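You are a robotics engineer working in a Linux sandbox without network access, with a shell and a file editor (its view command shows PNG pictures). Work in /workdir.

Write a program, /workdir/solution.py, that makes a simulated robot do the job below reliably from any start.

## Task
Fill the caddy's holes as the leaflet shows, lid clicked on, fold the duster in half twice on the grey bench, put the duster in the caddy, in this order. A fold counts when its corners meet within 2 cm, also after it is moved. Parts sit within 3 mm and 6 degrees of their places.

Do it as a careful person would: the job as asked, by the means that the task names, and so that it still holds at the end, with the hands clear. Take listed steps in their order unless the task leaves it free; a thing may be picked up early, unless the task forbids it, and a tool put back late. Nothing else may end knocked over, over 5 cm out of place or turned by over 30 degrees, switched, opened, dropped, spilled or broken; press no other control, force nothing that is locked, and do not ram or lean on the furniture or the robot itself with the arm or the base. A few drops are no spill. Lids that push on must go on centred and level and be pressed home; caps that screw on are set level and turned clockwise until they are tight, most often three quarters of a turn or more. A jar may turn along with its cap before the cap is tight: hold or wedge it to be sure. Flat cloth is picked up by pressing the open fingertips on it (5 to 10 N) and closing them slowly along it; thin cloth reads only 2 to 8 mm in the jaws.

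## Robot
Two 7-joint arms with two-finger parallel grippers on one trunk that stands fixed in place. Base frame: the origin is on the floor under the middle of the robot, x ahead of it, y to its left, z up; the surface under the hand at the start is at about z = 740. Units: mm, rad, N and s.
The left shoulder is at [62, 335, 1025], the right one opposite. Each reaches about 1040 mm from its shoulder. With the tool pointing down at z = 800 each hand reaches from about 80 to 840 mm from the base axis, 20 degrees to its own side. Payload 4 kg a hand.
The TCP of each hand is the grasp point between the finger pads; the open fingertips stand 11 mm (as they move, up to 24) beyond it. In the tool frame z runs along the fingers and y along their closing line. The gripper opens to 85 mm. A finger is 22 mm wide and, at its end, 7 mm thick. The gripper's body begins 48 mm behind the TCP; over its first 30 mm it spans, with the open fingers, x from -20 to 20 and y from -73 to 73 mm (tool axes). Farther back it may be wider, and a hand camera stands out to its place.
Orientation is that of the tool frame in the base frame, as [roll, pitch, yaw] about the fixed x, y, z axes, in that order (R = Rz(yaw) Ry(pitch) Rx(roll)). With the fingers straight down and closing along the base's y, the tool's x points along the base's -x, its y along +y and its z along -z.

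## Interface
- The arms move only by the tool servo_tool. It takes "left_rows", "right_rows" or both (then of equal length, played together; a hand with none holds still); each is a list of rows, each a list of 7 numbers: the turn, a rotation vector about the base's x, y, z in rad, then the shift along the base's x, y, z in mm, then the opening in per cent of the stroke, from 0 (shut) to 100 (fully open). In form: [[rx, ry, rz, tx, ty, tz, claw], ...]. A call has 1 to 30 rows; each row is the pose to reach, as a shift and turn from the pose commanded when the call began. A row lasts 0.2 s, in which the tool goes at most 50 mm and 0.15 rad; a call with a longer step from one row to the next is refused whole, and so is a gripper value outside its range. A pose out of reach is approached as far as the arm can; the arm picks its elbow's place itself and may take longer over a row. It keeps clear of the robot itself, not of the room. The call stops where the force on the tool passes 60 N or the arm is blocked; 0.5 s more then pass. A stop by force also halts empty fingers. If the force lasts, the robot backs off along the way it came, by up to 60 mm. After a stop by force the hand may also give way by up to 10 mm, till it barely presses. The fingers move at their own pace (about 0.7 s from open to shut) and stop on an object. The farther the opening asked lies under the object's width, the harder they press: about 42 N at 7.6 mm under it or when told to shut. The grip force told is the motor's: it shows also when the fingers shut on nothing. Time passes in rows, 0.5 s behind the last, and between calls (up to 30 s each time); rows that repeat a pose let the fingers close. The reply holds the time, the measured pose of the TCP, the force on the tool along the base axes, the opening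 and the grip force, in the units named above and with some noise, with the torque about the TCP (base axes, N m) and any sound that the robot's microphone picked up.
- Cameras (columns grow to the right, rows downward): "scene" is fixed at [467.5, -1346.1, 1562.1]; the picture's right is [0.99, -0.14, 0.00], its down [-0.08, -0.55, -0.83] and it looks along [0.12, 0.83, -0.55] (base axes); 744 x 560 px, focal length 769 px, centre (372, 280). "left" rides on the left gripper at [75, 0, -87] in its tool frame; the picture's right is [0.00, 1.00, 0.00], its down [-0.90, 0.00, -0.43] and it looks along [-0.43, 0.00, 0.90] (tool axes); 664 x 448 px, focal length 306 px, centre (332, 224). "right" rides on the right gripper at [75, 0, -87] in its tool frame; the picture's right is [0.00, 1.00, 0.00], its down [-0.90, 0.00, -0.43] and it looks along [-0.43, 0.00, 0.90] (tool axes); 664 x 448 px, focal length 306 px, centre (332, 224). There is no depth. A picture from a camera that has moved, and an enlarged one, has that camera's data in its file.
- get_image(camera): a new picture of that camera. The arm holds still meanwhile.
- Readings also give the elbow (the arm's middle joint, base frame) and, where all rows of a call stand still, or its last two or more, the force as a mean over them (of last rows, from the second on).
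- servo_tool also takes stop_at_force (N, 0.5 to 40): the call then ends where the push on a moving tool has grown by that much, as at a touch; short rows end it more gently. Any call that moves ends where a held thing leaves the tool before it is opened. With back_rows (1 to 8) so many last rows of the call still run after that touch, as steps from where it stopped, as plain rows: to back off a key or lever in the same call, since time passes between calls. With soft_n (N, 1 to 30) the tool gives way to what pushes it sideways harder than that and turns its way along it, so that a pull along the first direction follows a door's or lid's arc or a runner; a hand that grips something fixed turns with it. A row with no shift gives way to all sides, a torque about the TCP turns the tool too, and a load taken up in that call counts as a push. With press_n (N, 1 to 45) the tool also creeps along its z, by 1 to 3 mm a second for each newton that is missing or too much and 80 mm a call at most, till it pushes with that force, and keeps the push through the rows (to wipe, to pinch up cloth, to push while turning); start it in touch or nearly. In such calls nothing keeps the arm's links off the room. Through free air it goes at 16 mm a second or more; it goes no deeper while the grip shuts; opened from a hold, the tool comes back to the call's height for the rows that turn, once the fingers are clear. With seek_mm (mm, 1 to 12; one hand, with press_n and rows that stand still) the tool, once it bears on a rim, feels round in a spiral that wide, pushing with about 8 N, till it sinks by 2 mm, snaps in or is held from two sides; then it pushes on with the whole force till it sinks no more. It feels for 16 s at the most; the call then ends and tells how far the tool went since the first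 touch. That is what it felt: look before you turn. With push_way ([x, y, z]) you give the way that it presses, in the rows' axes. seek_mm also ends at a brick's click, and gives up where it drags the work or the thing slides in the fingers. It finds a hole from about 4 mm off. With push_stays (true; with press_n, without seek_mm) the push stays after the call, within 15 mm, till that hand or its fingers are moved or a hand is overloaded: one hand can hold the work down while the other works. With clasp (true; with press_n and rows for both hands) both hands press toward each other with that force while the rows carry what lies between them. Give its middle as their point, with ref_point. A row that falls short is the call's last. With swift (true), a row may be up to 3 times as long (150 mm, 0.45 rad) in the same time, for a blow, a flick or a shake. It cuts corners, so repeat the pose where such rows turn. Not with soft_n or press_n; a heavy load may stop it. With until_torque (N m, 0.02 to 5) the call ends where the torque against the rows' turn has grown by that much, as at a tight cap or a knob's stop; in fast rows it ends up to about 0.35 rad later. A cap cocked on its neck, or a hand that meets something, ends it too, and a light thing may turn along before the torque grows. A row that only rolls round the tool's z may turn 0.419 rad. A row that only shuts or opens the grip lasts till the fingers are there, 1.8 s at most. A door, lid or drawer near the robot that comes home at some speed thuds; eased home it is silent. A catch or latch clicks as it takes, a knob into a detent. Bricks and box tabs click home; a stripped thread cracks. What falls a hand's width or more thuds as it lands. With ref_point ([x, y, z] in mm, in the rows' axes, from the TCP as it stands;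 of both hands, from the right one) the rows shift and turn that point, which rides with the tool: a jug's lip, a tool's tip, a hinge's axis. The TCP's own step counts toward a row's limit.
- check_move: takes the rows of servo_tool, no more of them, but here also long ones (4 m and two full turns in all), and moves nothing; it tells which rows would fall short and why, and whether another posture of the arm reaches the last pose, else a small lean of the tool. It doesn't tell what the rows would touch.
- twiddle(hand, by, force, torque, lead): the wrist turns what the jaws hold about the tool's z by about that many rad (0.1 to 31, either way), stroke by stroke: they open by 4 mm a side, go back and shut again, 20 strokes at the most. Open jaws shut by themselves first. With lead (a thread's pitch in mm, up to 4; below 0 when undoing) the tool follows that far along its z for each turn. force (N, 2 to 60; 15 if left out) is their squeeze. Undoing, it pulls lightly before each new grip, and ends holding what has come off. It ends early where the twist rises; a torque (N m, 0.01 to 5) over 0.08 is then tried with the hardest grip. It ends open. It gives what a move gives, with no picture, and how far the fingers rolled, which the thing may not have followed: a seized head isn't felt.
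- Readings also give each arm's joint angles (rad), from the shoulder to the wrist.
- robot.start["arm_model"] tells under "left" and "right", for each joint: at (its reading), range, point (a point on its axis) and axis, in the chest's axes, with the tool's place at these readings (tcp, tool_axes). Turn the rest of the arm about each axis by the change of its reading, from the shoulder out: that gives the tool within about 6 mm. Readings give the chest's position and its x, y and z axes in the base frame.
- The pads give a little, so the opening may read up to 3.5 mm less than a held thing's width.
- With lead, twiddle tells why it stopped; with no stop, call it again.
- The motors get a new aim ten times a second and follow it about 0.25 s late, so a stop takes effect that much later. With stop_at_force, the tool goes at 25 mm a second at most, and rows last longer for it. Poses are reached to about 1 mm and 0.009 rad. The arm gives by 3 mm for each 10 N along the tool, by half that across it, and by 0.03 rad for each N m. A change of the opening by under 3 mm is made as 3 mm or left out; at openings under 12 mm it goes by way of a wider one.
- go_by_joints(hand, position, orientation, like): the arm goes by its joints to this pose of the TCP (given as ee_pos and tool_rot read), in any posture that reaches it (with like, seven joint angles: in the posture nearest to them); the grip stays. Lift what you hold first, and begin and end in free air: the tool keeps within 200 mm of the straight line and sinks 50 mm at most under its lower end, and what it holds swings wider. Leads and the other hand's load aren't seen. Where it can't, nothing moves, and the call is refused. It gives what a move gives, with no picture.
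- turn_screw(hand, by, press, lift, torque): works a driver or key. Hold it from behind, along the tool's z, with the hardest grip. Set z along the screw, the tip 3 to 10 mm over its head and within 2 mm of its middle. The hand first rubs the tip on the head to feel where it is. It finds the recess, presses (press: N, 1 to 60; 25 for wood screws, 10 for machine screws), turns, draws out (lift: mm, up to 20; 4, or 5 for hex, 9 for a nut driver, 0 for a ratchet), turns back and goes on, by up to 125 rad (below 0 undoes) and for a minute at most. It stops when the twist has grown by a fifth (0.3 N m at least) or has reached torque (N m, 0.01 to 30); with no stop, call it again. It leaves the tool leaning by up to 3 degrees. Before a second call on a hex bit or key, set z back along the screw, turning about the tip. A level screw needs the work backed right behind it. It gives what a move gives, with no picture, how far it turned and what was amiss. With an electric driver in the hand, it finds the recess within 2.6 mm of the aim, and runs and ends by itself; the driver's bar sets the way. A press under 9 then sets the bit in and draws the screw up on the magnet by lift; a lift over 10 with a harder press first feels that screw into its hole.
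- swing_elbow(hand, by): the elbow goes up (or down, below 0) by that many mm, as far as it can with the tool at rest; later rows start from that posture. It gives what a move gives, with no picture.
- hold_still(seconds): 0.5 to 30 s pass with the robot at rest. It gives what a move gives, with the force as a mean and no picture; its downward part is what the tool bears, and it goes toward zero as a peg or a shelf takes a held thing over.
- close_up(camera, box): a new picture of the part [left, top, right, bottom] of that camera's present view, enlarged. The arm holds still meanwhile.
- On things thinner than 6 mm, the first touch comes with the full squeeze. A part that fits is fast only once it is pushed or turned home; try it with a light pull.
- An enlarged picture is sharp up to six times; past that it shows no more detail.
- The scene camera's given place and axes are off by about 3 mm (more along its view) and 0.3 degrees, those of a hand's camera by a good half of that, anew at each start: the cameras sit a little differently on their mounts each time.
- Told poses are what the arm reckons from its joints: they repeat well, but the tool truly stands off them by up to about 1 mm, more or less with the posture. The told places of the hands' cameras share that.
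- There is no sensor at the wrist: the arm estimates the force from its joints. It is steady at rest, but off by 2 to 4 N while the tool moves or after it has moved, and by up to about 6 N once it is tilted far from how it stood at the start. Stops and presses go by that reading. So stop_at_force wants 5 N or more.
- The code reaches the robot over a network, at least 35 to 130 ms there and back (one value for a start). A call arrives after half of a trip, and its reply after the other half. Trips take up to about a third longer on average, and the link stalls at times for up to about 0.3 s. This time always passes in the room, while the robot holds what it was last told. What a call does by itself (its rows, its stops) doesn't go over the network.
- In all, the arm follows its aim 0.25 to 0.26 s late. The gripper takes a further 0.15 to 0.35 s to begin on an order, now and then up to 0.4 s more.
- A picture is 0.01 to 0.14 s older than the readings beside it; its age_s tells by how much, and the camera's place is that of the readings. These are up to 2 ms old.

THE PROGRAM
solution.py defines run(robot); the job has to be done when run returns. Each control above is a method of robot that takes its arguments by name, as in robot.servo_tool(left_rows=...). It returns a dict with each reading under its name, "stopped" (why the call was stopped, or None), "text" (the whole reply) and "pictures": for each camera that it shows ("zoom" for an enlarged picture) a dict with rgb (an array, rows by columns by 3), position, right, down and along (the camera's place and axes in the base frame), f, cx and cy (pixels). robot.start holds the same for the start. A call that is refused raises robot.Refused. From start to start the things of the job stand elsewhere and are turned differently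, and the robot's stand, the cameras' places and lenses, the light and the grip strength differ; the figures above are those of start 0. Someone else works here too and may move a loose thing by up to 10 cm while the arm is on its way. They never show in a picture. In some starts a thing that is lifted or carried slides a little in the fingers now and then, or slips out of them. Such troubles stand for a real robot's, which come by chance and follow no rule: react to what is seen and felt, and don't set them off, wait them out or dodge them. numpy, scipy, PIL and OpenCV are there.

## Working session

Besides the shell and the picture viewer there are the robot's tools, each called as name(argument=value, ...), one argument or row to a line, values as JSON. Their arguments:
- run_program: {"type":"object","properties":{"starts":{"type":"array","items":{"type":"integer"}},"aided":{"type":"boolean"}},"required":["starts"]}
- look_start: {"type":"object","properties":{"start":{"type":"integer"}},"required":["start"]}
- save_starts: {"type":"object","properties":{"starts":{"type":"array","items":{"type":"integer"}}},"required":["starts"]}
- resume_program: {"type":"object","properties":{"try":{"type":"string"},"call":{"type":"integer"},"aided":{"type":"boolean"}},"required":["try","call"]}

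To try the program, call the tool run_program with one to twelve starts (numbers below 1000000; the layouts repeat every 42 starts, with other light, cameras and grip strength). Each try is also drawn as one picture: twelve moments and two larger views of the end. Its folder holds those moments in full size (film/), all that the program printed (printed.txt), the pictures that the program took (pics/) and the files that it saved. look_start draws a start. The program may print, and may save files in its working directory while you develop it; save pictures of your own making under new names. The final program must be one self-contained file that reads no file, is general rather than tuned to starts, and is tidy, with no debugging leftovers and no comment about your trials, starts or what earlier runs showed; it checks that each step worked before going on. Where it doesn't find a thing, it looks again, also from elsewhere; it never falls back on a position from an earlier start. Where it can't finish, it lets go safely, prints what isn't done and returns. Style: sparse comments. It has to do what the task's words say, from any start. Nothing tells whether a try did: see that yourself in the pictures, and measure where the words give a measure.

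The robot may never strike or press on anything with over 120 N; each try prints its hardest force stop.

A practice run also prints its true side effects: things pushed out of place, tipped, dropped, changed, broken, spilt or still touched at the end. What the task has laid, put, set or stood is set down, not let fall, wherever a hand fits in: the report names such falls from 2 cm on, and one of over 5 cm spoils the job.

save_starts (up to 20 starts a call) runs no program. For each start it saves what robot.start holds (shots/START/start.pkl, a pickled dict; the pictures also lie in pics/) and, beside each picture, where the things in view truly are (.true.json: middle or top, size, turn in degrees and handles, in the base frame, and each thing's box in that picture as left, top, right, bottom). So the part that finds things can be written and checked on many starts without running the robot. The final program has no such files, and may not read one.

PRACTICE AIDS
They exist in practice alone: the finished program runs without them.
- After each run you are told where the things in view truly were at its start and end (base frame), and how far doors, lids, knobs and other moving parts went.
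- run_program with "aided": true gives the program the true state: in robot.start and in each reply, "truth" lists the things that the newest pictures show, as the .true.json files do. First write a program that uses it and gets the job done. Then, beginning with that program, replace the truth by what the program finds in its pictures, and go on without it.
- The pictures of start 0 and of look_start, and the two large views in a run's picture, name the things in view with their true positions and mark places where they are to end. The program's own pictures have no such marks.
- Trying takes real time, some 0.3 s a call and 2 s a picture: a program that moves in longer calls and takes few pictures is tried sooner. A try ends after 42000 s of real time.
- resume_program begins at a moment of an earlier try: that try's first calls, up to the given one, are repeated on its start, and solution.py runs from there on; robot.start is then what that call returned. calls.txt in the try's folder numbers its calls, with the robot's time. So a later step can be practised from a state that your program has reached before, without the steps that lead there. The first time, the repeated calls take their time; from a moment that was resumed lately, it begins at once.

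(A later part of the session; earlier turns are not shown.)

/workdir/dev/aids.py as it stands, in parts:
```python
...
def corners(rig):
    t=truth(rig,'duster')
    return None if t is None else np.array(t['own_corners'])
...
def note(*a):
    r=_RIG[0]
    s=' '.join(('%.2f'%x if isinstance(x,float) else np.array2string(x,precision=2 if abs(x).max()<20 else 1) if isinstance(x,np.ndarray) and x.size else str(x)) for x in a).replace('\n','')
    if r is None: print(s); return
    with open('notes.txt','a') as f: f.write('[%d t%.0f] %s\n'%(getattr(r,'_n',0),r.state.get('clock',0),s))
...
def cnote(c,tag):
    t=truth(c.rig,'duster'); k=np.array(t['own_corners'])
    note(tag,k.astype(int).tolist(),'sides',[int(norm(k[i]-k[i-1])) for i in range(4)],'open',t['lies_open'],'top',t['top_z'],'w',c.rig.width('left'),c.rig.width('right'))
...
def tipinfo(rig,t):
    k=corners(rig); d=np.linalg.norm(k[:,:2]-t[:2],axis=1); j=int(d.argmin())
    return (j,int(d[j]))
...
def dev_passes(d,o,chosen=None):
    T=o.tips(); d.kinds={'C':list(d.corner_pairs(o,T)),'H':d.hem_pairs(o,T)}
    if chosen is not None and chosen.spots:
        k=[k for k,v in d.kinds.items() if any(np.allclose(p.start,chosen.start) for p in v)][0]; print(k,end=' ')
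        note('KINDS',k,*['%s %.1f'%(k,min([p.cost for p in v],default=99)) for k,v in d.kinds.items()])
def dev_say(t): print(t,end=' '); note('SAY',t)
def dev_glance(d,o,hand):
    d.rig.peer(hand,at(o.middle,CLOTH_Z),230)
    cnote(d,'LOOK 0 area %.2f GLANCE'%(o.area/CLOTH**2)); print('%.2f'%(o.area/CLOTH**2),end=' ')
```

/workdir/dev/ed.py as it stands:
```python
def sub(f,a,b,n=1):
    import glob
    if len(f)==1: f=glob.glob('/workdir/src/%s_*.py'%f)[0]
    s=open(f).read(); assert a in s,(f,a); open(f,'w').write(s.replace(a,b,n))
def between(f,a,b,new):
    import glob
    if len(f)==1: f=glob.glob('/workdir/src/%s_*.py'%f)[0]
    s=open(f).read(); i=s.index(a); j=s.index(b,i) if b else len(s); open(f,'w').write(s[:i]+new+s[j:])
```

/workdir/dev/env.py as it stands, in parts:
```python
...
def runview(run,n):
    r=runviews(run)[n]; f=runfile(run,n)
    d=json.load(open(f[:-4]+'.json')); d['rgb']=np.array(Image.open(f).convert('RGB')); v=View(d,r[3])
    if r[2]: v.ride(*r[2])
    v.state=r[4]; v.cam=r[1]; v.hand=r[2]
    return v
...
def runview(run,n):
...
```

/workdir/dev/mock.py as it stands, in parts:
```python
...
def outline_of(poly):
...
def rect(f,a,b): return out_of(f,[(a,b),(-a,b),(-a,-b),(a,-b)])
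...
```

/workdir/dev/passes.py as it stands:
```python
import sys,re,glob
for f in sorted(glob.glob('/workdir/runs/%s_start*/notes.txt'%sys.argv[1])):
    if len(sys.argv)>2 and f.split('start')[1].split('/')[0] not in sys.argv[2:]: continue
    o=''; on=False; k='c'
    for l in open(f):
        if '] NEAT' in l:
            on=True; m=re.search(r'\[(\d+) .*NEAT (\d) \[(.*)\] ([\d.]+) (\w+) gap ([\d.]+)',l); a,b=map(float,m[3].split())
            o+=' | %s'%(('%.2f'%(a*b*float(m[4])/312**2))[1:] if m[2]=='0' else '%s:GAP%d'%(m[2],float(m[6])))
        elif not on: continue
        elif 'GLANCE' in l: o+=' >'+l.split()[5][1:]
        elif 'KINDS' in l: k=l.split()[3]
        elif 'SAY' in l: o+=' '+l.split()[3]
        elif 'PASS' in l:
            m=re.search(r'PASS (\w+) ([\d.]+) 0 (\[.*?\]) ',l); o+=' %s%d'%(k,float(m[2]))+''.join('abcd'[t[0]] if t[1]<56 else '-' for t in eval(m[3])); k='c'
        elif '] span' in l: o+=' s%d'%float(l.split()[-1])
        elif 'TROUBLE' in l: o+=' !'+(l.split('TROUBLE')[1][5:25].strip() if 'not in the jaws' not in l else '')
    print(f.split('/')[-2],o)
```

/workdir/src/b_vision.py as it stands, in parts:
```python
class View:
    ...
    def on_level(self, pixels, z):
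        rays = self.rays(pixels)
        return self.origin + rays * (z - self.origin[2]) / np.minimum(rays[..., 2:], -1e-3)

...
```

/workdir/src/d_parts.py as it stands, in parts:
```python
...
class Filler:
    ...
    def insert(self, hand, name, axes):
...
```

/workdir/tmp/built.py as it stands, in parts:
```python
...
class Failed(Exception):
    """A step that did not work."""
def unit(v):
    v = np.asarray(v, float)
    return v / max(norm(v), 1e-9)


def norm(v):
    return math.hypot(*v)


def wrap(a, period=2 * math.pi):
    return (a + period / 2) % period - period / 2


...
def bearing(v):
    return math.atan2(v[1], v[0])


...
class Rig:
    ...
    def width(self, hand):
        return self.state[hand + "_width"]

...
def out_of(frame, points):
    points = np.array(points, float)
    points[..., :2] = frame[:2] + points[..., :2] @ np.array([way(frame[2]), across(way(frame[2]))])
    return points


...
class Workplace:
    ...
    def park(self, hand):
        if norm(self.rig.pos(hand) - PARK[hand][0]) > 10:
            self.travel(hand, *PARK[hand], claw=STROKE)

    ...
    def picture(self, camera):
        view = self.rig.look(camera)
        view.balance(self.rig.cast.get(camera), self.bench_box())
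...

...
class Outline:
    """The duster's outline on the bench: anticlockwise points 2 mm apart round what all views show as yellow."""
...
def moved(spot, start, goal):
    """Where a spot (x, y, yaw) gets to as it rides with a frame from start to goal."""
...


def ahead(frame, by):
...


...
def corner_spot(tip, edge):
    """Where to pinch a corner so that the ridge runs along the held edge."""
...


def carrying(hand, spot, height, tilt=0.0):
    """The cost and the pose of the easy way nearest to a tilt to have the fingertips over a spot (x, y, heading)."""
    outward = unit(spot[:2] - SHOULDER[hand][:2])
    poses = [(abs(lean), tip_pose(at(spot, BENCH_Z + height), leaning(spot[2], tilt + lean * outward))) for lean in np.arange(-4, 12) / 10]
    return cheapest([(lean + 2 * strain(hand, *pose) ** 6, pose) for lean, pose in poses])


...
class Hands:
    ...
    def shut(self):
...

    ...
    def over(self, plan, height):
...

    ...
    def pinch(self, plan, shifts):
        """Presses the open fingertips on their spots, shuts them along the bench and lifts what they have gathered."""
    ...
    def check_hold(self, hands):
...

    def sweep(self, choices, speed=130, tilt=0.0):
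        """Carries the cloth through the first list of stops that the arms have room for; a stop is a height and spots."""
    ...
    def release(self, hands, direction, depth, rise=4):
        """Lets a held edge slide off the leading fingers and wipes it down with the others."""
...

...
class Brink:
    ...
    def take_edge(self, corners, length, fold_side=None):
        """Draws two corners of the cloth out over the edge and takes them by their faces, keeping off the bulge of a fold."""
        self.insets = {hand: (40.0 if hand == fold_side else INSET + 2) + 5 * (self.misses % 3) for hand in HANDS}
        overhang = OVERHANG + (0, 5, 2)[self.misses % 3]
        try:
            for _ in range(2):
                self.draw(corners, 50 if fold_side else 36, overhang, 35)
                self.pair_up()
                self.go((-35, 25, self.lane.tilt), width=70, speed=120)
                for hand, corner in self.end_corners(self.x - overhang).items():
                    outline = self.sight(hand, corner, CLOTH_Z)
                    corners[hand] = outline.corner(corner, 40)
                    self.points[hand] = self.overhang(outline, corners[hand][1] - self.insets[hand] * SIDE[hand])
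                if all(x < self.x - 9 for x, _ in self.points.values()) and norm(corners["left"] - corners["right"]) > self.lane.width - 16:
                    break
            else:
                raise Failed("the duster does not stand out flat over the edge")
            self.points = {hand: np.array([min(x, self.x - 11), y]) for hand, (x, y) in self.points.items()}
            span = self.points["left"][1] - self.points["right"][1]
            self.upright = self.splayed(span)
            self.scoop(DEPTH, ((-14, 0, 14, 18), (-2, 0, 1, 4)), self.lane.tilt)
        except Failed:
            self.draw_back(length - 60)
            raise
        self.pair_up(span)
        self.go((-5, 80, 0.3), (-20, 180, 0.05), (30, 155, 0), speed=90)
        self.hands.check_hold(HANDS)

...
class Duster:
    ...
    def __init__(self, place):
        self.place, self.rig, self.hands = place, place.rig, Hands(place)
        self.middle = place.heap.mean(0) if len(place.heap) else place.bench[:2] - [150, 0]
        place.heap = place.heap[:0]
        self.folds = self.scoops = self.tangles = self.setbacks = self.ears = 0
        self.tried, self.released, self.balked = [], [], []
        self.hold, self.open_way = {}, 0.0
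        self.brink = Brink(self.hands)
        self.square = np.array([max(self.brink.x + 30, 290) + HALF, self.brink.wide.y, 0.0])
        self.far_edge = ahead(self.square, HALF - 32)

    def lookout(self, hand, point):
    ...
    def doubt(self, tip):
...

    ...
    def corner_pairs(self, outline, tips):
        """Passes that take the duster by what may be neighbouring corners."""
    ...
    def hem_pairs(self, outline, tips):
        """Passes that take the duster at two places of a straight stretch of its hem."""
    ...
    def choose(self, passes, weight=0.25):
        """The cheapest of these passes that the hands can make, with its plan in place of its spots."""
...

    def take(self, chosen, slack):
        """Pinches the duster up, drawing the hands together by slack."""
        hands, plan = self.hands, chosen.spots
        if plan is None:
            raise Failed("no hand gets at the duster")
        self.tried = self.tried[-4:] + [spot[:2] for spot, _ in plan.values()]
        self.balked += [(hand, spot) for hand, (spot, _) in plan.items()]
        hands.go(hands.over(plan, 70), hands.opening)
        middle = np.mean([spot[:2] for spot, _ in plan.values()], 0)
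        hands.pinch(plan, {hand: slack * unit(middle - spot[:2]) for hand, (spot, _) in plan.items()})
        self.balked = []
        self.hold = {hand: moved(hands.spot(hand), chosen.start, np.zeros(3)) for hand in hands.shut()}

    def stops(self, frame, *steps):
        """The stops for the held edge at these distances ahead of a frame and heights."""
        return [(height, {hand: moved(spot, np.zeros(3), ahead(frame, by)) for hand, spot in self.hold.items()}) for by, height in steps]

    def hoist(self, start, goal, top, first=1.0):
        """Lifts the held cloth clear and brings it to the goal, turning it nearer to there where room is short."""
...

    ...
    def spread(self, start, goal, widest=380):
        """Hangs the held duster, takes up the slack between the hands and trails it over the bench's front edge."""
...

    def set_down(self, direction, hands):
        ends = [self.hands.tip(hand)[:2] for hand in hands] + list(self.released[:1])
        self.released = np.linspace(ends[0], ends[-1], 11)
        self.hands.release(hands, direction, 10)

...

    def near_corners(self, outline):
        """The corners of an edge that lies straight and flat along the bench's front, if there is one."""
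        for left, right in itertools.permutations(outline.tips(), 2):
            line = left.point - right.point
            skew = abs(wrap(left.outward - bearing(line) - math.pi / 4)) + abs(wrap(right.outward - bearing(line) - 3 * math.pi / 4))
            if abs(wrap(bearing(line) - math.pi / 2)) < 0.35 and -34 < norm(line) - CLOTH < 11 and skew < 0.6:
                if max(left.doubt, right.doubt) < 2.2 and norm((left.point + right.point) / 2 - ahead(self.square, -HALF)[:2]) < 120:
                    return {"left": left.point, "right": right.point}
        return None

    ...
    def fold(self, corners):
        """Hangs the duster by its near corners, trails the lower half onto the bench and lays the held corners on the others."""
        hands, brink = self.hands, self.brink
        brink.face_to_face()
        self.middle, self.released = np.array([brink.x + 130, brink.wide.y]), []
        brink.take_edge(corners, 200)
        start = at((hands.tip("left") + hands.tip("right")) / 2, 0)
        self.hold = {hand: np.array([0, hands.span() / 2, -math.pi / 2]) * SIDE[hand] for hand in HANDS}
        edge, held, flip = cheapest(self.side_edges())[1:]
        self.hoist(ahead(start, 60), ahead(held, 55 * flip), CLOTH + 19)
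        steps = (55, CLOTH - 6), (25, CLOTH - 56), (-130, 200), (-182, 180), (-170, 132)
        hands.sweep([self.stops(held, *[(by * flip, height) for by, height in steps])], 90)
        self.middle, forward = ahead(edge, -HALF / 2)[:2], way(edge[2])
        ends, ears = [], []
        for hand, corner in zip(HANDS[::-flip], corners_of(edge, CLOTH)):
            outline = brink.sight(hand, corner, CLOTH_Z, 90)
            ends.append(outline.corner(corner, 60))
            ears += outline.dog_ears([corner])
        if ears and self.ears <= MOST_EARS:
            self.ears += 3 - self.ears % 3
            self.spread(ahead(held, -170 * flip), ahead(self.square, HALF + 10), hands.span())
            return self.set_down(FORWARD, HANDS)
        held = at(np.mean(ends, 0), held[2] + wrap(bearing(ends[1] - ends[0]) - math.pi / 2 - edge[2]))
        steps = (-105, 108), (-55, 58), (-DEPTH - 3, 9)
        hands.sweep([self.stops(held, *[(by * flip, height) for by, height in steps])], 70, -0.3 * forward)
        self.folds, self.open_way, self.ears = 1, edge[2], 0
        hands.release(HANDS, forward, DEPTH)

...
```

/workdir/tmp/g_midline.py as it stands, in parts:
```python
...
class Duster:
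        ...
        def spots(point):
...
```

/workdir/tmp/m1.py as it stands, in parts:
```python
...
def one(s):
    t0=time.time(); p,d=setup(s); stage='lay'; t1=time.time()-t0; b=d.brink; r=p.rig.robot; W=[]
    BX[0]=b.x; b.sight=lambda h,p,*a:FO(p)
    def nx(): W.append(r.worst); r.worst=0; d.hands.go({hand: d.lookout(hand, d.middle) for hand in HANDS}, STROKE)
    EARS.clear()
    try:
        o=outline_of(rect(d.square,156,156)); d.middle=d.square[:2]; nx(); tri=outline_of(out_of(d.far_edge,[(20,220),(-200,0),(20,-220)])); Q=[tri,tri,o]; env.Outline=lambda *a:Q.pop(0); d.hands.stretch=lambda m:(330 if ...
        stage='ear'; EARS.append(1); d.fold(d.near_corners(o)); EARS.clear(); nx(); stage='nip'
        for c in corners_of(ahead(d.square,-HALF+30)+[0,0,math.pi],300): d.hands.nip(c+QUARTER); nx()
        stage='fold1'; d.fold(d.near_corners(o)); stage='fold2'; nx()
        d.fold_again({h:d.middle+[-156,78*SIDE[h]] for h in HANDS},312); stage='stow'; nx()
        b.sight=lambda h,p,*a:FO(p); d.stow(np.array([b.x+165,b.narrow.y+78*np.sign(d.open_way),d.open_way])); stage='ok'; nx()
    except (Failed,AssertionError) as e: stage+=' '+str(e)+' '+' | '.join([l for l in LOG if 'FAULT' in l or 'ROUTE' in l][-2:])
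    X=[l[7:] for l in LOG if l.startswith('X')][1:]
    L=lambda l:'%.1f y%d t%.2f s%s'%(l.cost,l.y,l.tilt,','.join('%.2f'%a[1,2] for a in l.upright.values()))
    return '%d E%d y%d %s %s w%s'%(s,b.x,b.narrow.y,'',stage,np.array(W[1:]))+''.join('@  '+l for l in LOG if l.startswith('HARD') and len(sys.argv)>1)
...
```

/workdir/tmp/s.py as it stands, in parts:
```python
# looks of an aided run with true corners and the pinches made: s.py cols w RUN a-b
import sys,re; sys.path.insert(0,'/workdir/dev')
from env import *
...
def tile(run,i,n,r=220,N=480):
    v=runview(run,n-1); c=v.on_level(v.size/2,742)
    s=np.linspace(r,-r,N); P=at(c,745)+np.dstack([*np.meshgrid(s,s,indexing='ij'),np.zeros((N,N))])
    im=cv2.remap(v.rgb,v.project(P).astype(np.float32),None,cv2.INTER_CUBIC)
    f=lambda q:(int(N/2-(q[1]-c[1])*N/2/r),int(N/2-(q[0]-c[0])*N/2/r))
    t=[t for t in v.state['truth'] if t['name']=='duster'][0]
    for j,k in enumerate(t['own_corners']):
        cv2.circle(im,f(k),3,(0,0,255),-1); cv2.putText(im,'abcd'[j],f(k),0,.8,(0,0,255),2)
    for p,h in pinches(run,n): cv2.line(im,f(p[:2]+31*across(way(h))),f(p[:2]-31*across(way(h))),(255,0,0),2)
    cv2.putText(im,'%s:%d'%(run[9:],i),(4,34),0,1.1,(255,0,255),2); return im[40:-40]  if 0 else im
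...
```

```bash
cd /workdir && python3 dev/passes.py 095 | cut -c1-420; grep -h "upturned\|grip can" runs/095_start33/notes.txt; grep -h TROUBLE runs/095_start{36,26,33,104}/notes.txt | cut -c1-90; python3 tmp/s.py 6 330 095_start26 0-5 095_start105 0-5 095_start25 0-5 095_start101 0-5
```

```text
095_start100  | .19 C10ac s229 >.32 c1b ! | .33 C8ca s228 >.30 | .41 C5bc s238 >.67 | .69 | 1:GAP10 | 2:GAP8 | 3:GAP11
095_start101  | .20 C10ac s206 >.33 c1b s245 >.48 c1a s207 >.59 c1d s206 >.47 | .48 C5dc s223 >.72 | .74 EAR s251 | .00 | 1:GAP11 | 2:GAP12 | 3:GAP11
095_start104  | .19 C10ac s193 >.37 c4b s248 >.39 c0c s246 >.26 | .29 H11c- s175 >.23 c2b ! | .29 H8b- s174 >.19 | .19 C4c | .26 C12bc s161 >.22 | .22 C5c | .26 C11d- s151 >.29 c2c s271 >.34 c1a s249 >.83 | .84
095_start105  | .17 C10ca >.19 c4c s186 >.30 c2b s182 >.46 c1a s221 >.68 | .71 C2cd s212 >.67 | .71 C2ba s230 >.72 | .72 C2cd s214 >.68 | .72 C2ba s238 >.72 | .72 C2cd s207 >.83 | .87 | 1:GAP6 | 2:GAP5 | 3:GAP7
095_start25  | .23 C13ca s207 >.25 c3d s166 >.57 c0b s265 >.36 | .36 C5da s231 >.61 | .64 C2cb s216 >.81 | .86 | 1:GAP10 | 2:GAP7 | 3:GAP15
095_start26  | .22 C11ca s279 >.29 c0d s250 >.49 c1a s221 >.64 | .66 C2cd s212 >.65 | .68 C2ba s231 >.73 | .72 C2cd ! | .62 H7-a s176 >.62 | .62 C2cb s207 >.70 | .71 C2da s215 >.72 | .75 C2cb s213 >.73 | .74 C2da s240 >.74 | .74 !duster does not stan | .74 !duster does not stan | .74
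095_start3  | .17 C10ad s195 >.20 | .24 C17ad s230 >.19 | .20 C13ad s154 >.34 | .39 C5ac s256 >.73 | .79 | 1:GAP9 | 2:GAP17 | 3:GAP15
095_start31  | .22 C9ac s220 >.34 c0d s236 >.42 c1a s214 >.65 | .69 | 1:GAP27 | 2:GAP18 | 3:GAP15
095_start32  | .19 C9ac s233 >.36 c0b s279 >.45 c3c s236 >.83 | .85 | 1:GAP3 | 2:GAP7 | 3:GAP7
095_start33  | .20 C11ac s203 >.32 c1b s218 >.35 | .35 C8ac s280 >.27 c3d s217 >.78 | .77 H3b- s200 >.69 | .76 !duster does not stan | .78 !duster does not stan | .78 !duster does not stan | .77 C2ad s238 >.84 | .86 | 1:GAP46 C7ca ! | .41 C7c- s221 >.26 | .28 C9bd s214 >.40 c2d s172 >.68 | .68
095_start34  | .20 C10ac s241 >.35 c1b s242 >.60 | .63 C1ac s254 >.83 | .88 | 1:GAP7 | 2:GAP10 | 3:GAP8
095_start36  | .17 c6c | .32 C5ac s216 >.34 | .35 C6bc s255 >.20 | .21 C5d | .21 C9a- s233 >.38 c1b s213 >.60 c1d s315 >.41 c3a s204 >.25 | .27 C10db s239 >.20 | .24 C9cd s158 >.28 c4b s154 >.11 | .14
[17 t34] grip can 51.70 38.00 [ 0.01 -0.19  0.35]
[268 t518] TROUBLE the duster is not in the jaws
[435 t857] TROUBLE the duster does not stand out flat over the edge
[471 t904] TROUBLE the duster does not stand out flat over the edge
[81 t138] TROUBLE the load left the fingers
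[312 t570] TROUBLE the duster does not stand out flat over the edge
[348 t621] TROUBLE the duster does not stand out flat over the edge
[384 t672] TROUBLE the duster does not stand out flat over the edge
[453 t820] TROUBLE the duster is not in the jaws
[19 t37] TROUBLE the load left the fingers
[53 t97] TROUBLE the load left the fingers
[254 t470] TROUBLE the duster is not in the jaws
```

View /workdir/tmp/a.png

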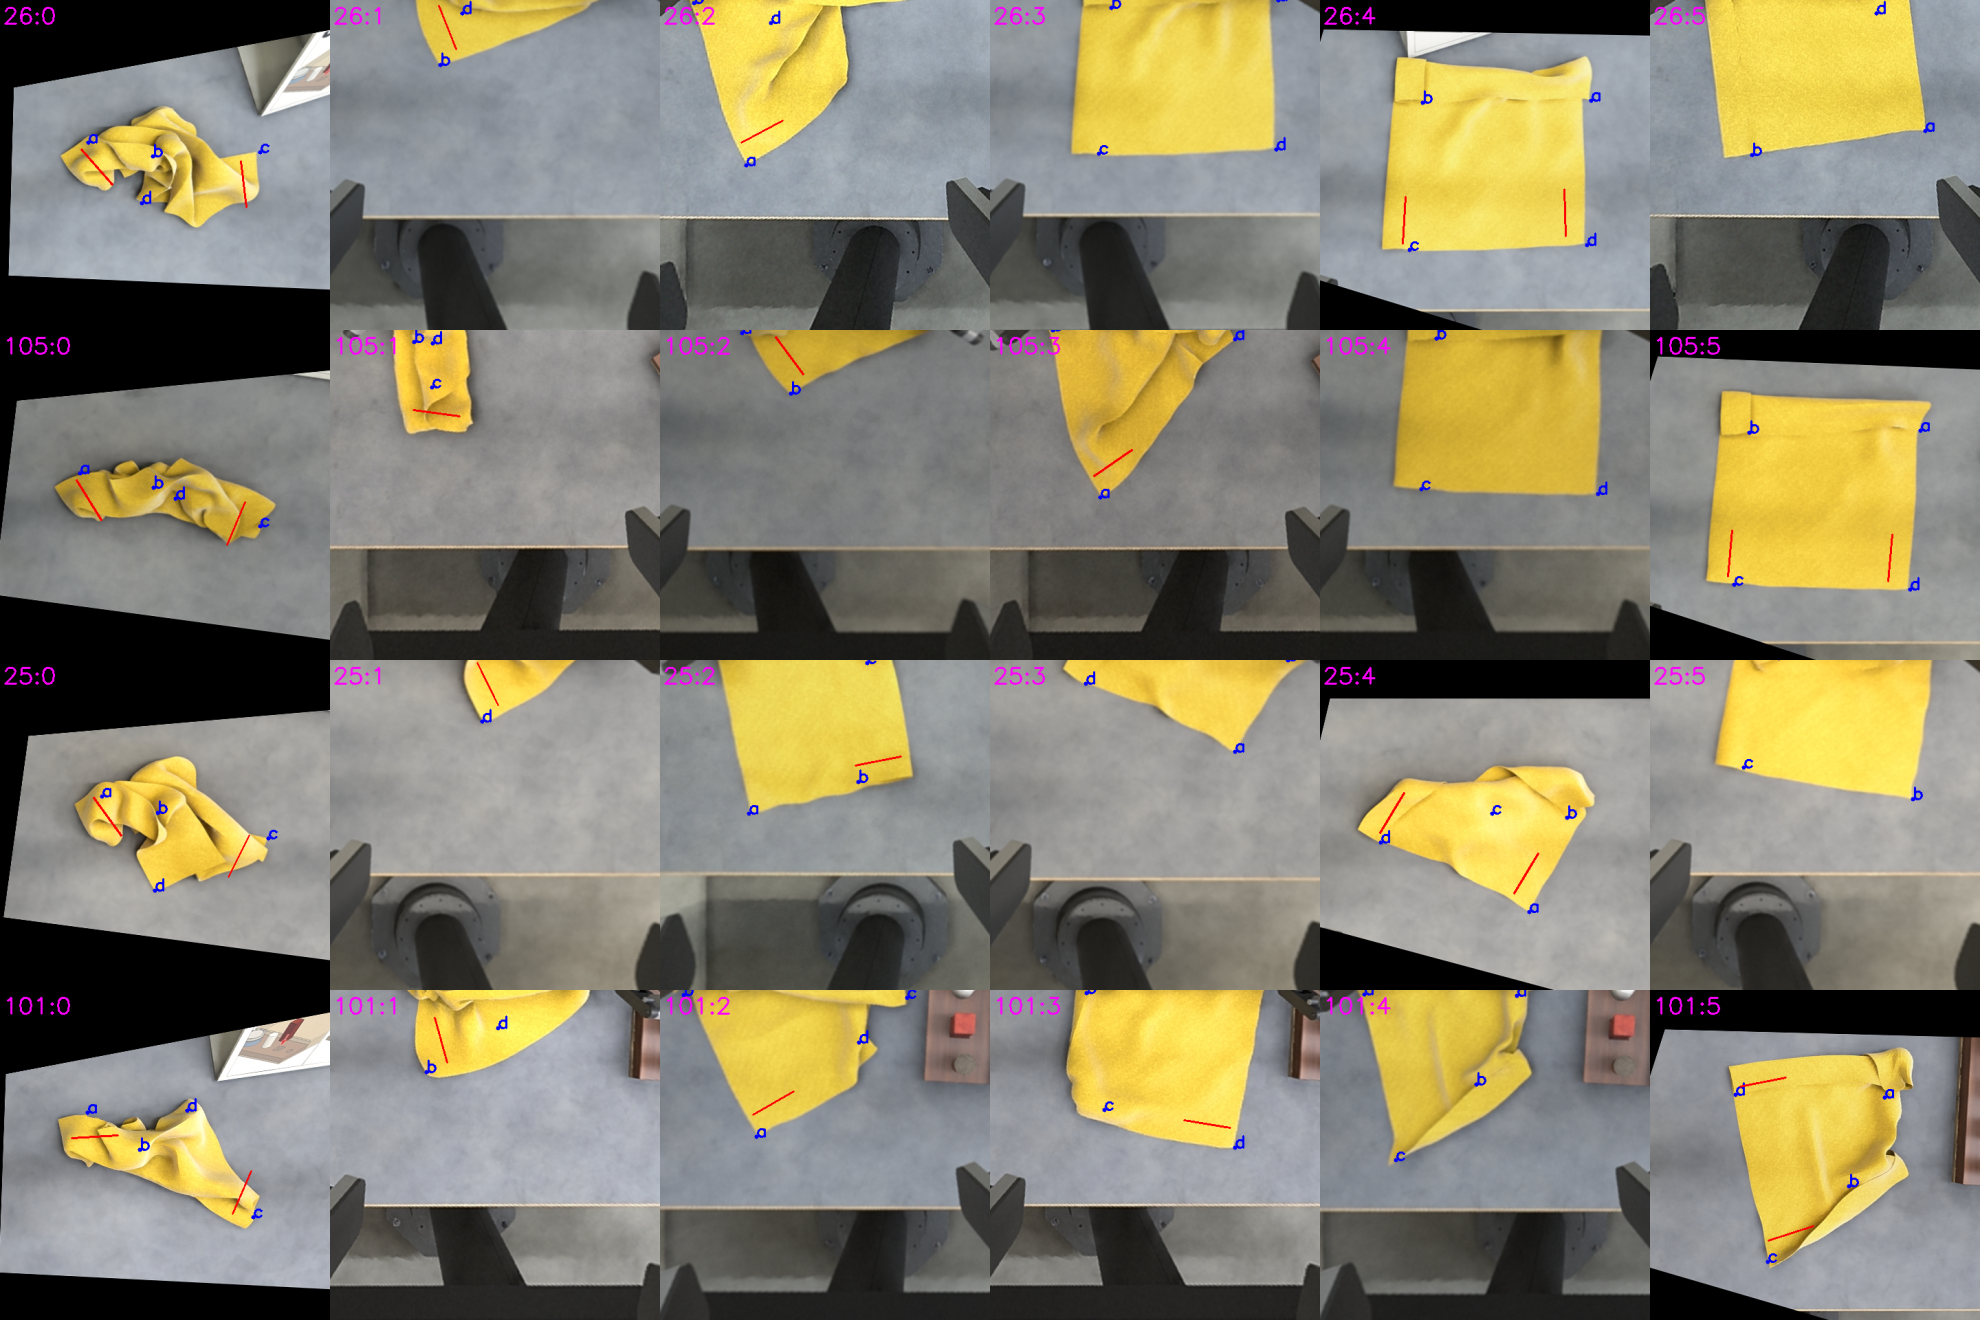

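```bash
cd /workdir; python3 - <<'EOF'
import sys; sys.path.insert(0,'/workdir/dev')
from ed import *
sub('/workdir/tmp/s.py',"    v=runview(run,n-1); c=v.on_level(v.size/2,742)","    v=runview(run,n); c=v.on_level(v.size/2,742)")
EOF
python3 tmp/s.py 6 320 095_start104 0-5 095_start3 0-5 095_start36 0-5 095_start33 0-2 095_start100 0-2
```

```text
(no output)
```

View /workdir/tmp/a.png

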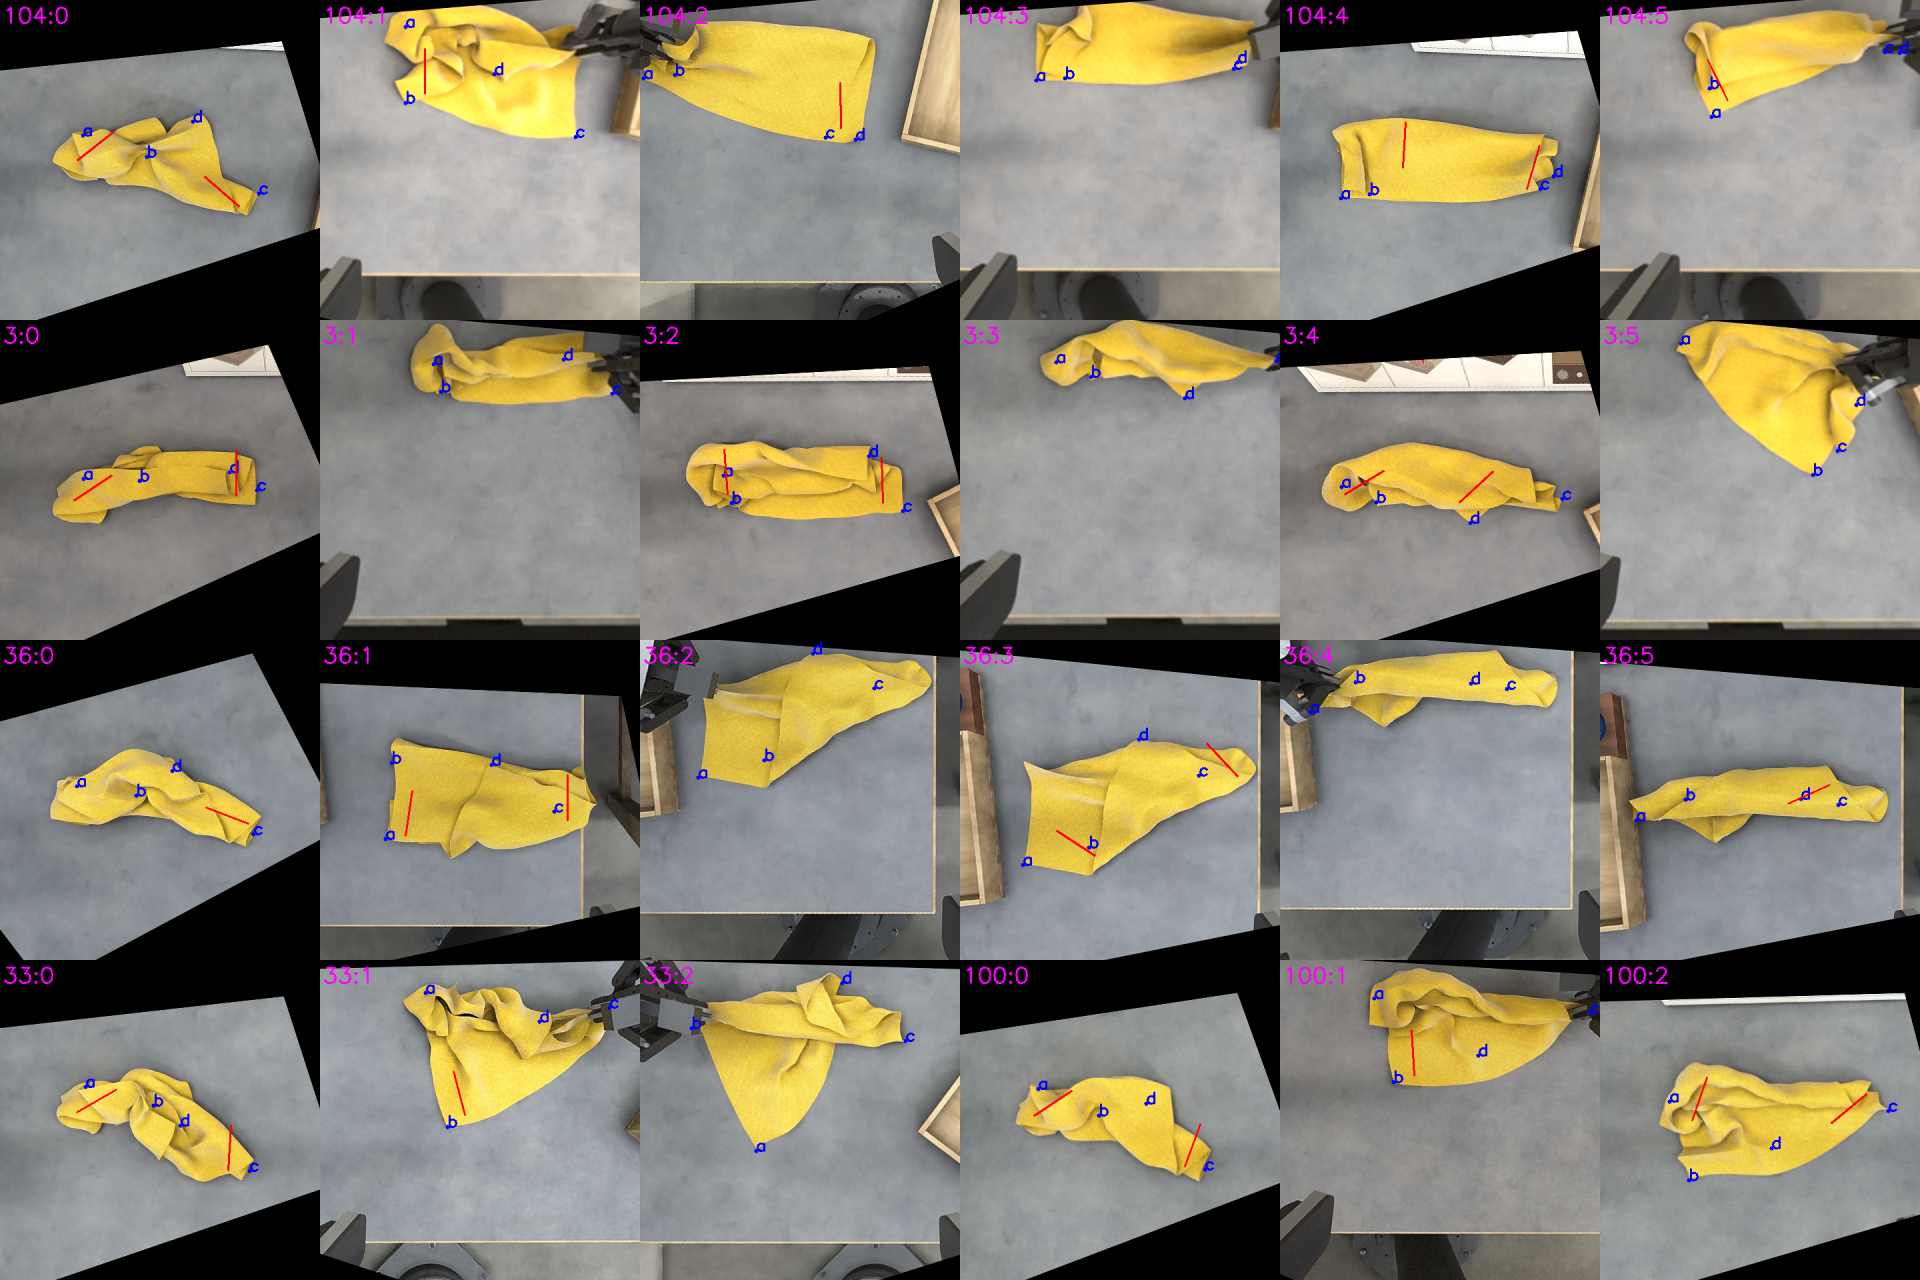

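```bash
cd /workdir && for f in runs/095*/notes.txt; do echo $f | cut -c15-17; grep "near edge\|stand out flat\|X fold\|SAY" $f | cut -d' ' -f3-14 | cut -c1-60 | tr '\n' ';'; done; echo; grep -A4 "area 0.35 GLANCE" runs/095_start33/notes.txt | cut -c1-200; grep -B14 "NEAT 1" runs/095_start33/notes.txt | cut -c1-180;  grep -B22 -m1 "NEAT 1" runs/095_start31/notes.txt | grep -v "breadth\|CHECK" | cut -c1-180
```

```text
100
near edge 307.06 0.56 0.80 0.25 (0, 4) (3, 3);X fold [527.1 -97.   -1.3] 1;101
near edge 287.77 0.88 0.75 0.10 (0, 13) (1, 3);X fold [525.5  97.    1.3] 1;SAY EAR;near edge 309.78 0.88 0.76 0.03 (3, 3) (2, 3);X fold [525.5  97.    1.3] 1;104
near edge 290.38 1.82 5.86 0.24 (0, 3) (3, 4);105
near edge 306.03 0.89 0.47 0.04 (1, 2) (0, 3);X fold [526.5 -97.   -1.3] 1;25/
near edge 307.15 0.68 0.62 0.08 (3, 2) (0, 2);X fold [625.5 157.    1.3] 1;26/
near edge 281.37 0.68 0.65 0.06 (2, 16) (1, 0);TROUBLE the duster does not stand out flat over the edge;near edge 286.89 0.67 0.68 0.03 (2, 15) (1, 5);TROUBLE the duster does not stand out flat over the edge;3/n
near edge 308.50 0.56 0.77 0.22 (3, 3) (2, 2);X fold [423.3 -97.   -1.3] 1;31/
near edge 290.89 1.07 0.59 0.15 (2, 15) (3, 3);X fold [475.3 157.    1.3] 1;32/
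near edge 306.87 0.82 0.71 0.02 (0, 2) (3, 0);X fold [475.5 -97.   -1.3] 1;33/
near edge 308.41 1.09 2.48 0.21 (1, 0) (2, 2);near edge 285.50 0.84 1.07 0.04 (0, 3) (3, 16);TROUBLE the duster does not stand out flat over the edge;near edge 290.54 0.90 0.70 0.03 (0, 3) (3, 14);TROUBLE the duster does not stand out flat over the edge;near edge 292.04 0.86 0.62 0.03 (0, 2) (3, 14);TROUBLE the duster does not stand out flat over the edge;near edge 310.90 1.17 0.71 0.06 (1, 0) (2, 3);X fold [676.  157.    1.3] 1;34/
near edge 307.47 0.44 0.72 0.01 (1, 1) (2, 1);X fold [526.9 -97.   -1.3] 1;36/

[194 t351] LOOK 0 area 0.35 GLANCE [[597, 58, 743], [765, 147, 758], [748, -147, 741], [828, -60, 751]] sides [259, 190, 294, 118] open 0.36 top 788.00 w 2.00 85.20
[203 t362] LOOK 0 area 0.35 [[597, 59, 743], [770, 145, 745], [748, -147, 741], [828, -60, 751]] sides [259, 193, 292, 118] open 0.36 top 787.00 w 85.20 85.20
[203 t362] box [225.2 266.1] 0.57
[203 t362] CHECKPOINT f0_2
[203 t362] NEAT 0 [225.2 266.1] 0.57 True gap 0
[427 t755] drawn [[689, 158, 754], [451, 154, 759], [451, -157, 734], [686, -116, 752]] sides [274, 238, 312, 239] open 0.85 top 760.00 w 3.20 4.10
[430 t757] near 465.53 [452.5 152.1] [ 448.5 -135.5]
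[433 t769] scooped [1.5, 1.5]
[434 t773] high [[554, 153, 753], [497, 142, 918], [496, -163, 911], [562, -120, 750]] sides [273, 174, 305, 179] open 0.37 top 918.00 w 1.50 1.50
[434 t773] X fold [676.  157.    1.3] 1
[435 t780] hang [[562, 256, 779], [550, 246, 1095], [832, 160, 1100], [851, 210, 797]] sides [293, 316, 294, 307] open 0.13 top 1100.00 w 1.50 1.50
[436 t786] trailed [[530, 189, 741], [494, 27, 896], [789, -50, 895], [829, 113, 751]] sides [308, 227, 304, 221] open 0.59 top 896.00 w 1.50 1.50
[437 t786] breadth 18.63
[438 t786] breadth 21.56
[438 t786] far [836.  119.5] [531.6 188.3] 312.09
[441 t790] HELD [539.6 167.3 752.6] [818.9 103.8 757.6] [[535, 192, 741], [541, 174, 775], [826, 96, 781], [834, 120, 743]] sides [307, 38, 295, 45] open 0.45 top 781.00 w 1.50 1.5
[447 t801] LOOK 1 area 0.44 [[531, 193, 741], [577, 202, 741], [822, 87, 747], [828, 123, 741]] sides [305, 46, 270, 36] open 0.46 top 765.00 w 85.20 85.20
[447 t801] box [320.  153.4] 0.88
[447 t801] CHECKPOINT f1_9
[447 t801] NEAT 1 [320.  153.4] 0.88 True gap 46.87
[196 t367] LOOK 0 area 0.65 GLANCE [[546, -34, 741], [559, 174, 759], [348, 229, 741], [367, -49, 741]] sides [179, 209, 218, 278] open 0.65 top 790.00 w 85.20 2.00
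[202 t376] LOOK 0 area 0.70 [[546, -35, 744], [566, 169, 758], [348, 229, 741], [367, -49, 741]] sides [179, 205, 226, 278] open 0.69 top 771.00 w 85.20 85.20
[202 t376] box [258.9 293.2] 0.89
[202 t376] NEAT 0 [258.9 293.2] 0.89 True gap 0
[202 t376] near edge 290.89 1.07 0.59 0.15 (2, 15) (3, 3)
[212 t396] drawn [[449, -43, 744], [467, 167, 758], [250, 233, 734], [255, -48, 739]] sides [194, 211, 228, 281] open 0.72 top 772.00 w 3.60 4.00
[215 t398] near 264.89 [249.8 238.5] [251.9 -30.9]
[218 t414] scooped [2.0, 1.6]
[219 t417] high [[311, -47, 744], [332, 167, 766], [296, 224, 908], [296, -48, 907]] sides [163, 216, 157, 272] open 0.26 top 908.00 w 2.00 1.60
[219 t417] X fold [475.3 157.    1.3] 1
[220 t424] hang [[645, 180, 783], [368, 241, 773], [364, 241, 1089], [624, 168, 1092]] sides [309, 283, 316, 270] open 0.11 top 1092.00 w 1.60 1.60
[221 t429] trailed [[619, 119, 741], [326, 201, 741], [306, 24, 890], [576, -44, 886]] sides [222, 304, 232, 278] open 0.58 top 892.00 w 1.60 1.60
[223 t429] far [617.2 116.3] [326.2 200.3] 302.90
[226 t433] HELD [337.  177.9 751.1] [595.9 103.  751.3] [[619, 119, 741], [332, 206, 741], [341, 182, 768], [605, 101, 767]] sides [34, 299, 37, 276] open 0.48 top 769.00 w 2.00 1.
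[234 t449] LOOK 1 area 0.49 [[619, 119, 741], [330, 206, 741], [340, 192, 762], [611, 123, 743]] sides [9, 301, 27, 280] open 0.50 top 762.00 w 85.20 85.20
[234 t449] box [316.1 160.3] 0.94
[234 t449] NEAT 1 [316.1 160.3] 0.94 True gap 27.15
```

```bash
cd /workdir && cat > tmp/e3.py <<'EOF'
import sys; sys.path.insert(0,'/workdir/dev')
from ed import *
sub('f','''def carrying(''','''def diagonal_spot(tip):
    """Where to pinch a corner so that neither of its edges is folded over."""
    return at(tip.point - 50 * way(tip.outward), tip.outward + math.pi / 2)


def carrying(''')
between('h','    def take(self, chosen, slack)','    def stops','''    def take(self, chosen):
        """Pinches the duster up; two hands draw together a little as they do."""
        hands, plan = self.hands, chosen.spots
        if plan is None:
            raise Failed("no hand gets at the duster")
        note("PASS", "".join(h[0] for h in plan), chosen.cost, 0, [tipinfo(self.rig, s[0]) for s in plan.values()], "|", chosen.start, chosen.goal)
        self.tried = self.tried[-4:] + [spot[:2] for spot, _ in plan.values()]
        self.balked += [(hand, spot) for hand, (spot, _) in plan.items()]
        hands.go(hands.over(plan, 70), hands.opening)
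        middle = np.mean([spot[:2] for spot, _ in plan.values()], 0)
        hands.pinch(plan, {hand: 6 * unit(middle - spot[:2]) for hand, (spot, _) in plan.items()})
        cnote(self, "lifted")
        self.balked, self.hold = [], {}
        for hand in hands.shut():
            roll = self.rig.roll(hand) + chosen.goal[2] - chosen.start[2]
            self.hold[hand] = moved(hands.spot(hand), chosen.start, np.zeros(3)) - (roll - np.clip(roll, -2.4, 2.4)) * UP

''')
between('h','    def set_down(self, direction','    def near_corners','''    def diagonal(self, hand):
        return ahead(at(self.square, SIDE[hand] * math.pi / 4), 200)

    def trail_alone(self, hand):
        """Hangs the duster from one hand and trails it along a diagonal of its place."""
        spot, goal = self.hands.spot(hand), self.diagonal(hand)
        self.hold = {hand: (spot[2] - goal[2]) * UP}
        self.place.park(OTHER[hand])
        self.hoist(at((spot[:2] + self.middle) / 2, goal[2]), ahead(goal, -370), 415)
        self.hands.sweep([self.stops(goal, (-370, 395), (-22 - back, 45), (-back, 32)) for back in (0, 40, 80)], 110)
        self.middle, self.tried, self.released = self.square[:2], [], []

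    def set_down(self, hands):
        ends = [self.hands.tip(hand)[:2] for hand in hands] + list(self.released[:1])
        self.released = np.linspace(ends[0], ends[-1], 11)
        self.hands.release(hands, FORWARD, 10)

    def regrips(self, outline, hand):
        """Passes in which a hand takes a corner that has trailed freely, while the other hand keeps its hold."""
        kept = self.hands.spot(OTHER[hand])
        for tip in outline.tips():
            line, spot = tip.point - kept[:2], diagonal_spot(tip)
            start = at((spot + kept) / 2, wrap(bearing(SIDE[hand] * (spot - kept)) - math.pi / 2))
            if norm(line) > 170 and line[0] < -90 and abs(start[2]) < 1.9:
                cost = tip.doubt + max(250 - norm(line), norm(line) - 295, 0) / 50 + max(0, abs(wrap(tip.outward - math.pi)) - 0.9)
                yield Pass(cost, {hand: spot}, start, self.far_edge)

    def hand_over_hand(self, chosen, keeper):
        """Makes a pass, and more of them with one hand keeping its hold, until the duster's near edge lies straight."""
        self.take(chosen)
        for passes_left in range(6, -1, -1):
            free, alone = OTHER[keeper], len(self.hands.shut()) == 1
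            if alone:
                dev_say("L")
                self.trail_alone(keeper)
            else:
                self.spread(at((chosen.start[:2] + self.middle) / 2, chosen.start[2]), chosen.goal)
                keeper, free = (keeper, free) if self.rig.width(keeper) > 0.5 else (free, keeper)
                self.set_down([free])
            self.hands.check_hold([keeper])
            self.hands.go({free: self.lookout(free, self.middle)}, STROKE)
            outline = Outline([self.place.picture(free)], self.middle)
            dev_glance(self, outline, free)
            chosen, self.middle = self.choose(self.regrips(outline, free)), outline.middle
            if not passes_left or self.near_corners(outline) or alone and chosen.spots is None:
                break
            if alone or chosen.cost < 4:
                self.take(chosen)
                keeper = free
        self.set_down([keeper])

    def lay_out(self, outline, known=()):
        """Takes the duster up with both hands where that promises most, and spreads it."""
        tips, chosen = outline.tips(), self.choose(self.corner_pairs(outline, known))
        if chosen.spots is None:
            chosen = self.choose([*self.corner_pairs(outline, tips), *self.hem_pairs(outline, tips)])
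            dev_passes(self, outline, chosen)
        if chosen.cost > 14:
            return self.fetch(tips)
        doubts = {hand: min(tip.doubt + norm(tip.point - spot[:2]) / 20 for tip in tips) for hand, (spot, _) in chosen.spots.items()}
        self.hand_over_hand(chosen, min(HANDS, key=doubts.get))

    def single_passes(self, tips):
        for tip, hand in itertools.product(tips, HANDS):
            goal = self.diagonal(hand)
            for more, spot in [(0, diagonal_spot(tip))] + [(0.5, corner_spot(tip, tip.outward + side)) for side in (-1, 1)]:
                yield Pass(self.doubt(tip) + more, {hand: spot}, at(spot, goal[2]), goal)

    def fetch(self, tips):
        """Takes the duster up by one of these corners, and spreads it."""
        chosen = self.choose(self.single_passes(tips))
        self.hand_over_hand(chosen, min(chosen.spots or HANDS))

''')
sub('h','self.set_down(FORWARD, HANDS)','self.set_down(HANDS)')
sub('h','self.scoops = self.tangles = self.setbacks','self.scoops = self.setbacks')
sub('h','-34 < norm(line) - CLOTH','-14 < norm(line) - CLOTH')
sub('g','''                if all(x < self.x - 9 for x, _ in self.points.values()) and norm(corners["left"] - corners["right"]) > self.lane.width - 16:
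''','''                lack = self.lane.width - norm(corners["left"] - corners["right"])
                if all(x < self.x - 9 for x, _ in self.points.values()) and lack < (16 if fold_side else 10):
''')
sub('/workdir/tmp/m1.py',"Q=[tri,tri,o];","rope=outline_of(rect(d.far_edge,30,150)); lone=lambda:outline_of(out_of(d.diagonal(d.hands.shut()[0]),[(30,0),(-300,60),(-380,0),(-300,-60)])); Q=[tri,rope,lone,tri,rope,lone,o];")
sub('/workdir/tmp/m1.py',"env.Outline=lambda *a:Q.pop(0);","env.Outline=lambda *a:Q.pop(0)() if callable(Q[0]) else Q.pop(0);")
sub('/workdir/tmp/m1.py',"assert not Q,Q","assert not Q,len(Q)")
EOF
python3 tmp/e3.py; python3 tmp/m1.py | cut -c1-200 | awk '/ ok w/{printf "%s:%s ", $1,$5; next}{print}'
```

```text
0:w[0.9 1:w[0.4 2:w[1.3 3:w[0.5 4:w[0.7 5:w[0.5 6:w[0.5 7:w[0.5 8:w[0.9 9:w[0.4 10:w[0.5 11:w[1.1 12:w[0.5 13:w[0.7 14:w[1.2 15:w[1.1 16:w[0.5 17:w[0.5 18:w[0.5 19:w[0.5 20:w[1.1 21:w[0.5 22:w[1.1 23:w[0.5 24:w[1. 25:w[0.9 26:w[0.7 27:w[0.5 28:w[0.7 29:w[0.5 30:w[0.7 31:w[0.4 32:w[0.5 33:w[1.3 34:w[0.5 35:w[0.9 36:w[0.7 37:w[0.5 38:w[0.5 39:w[0.5 40:w[0.9 41:w[0.7 
```

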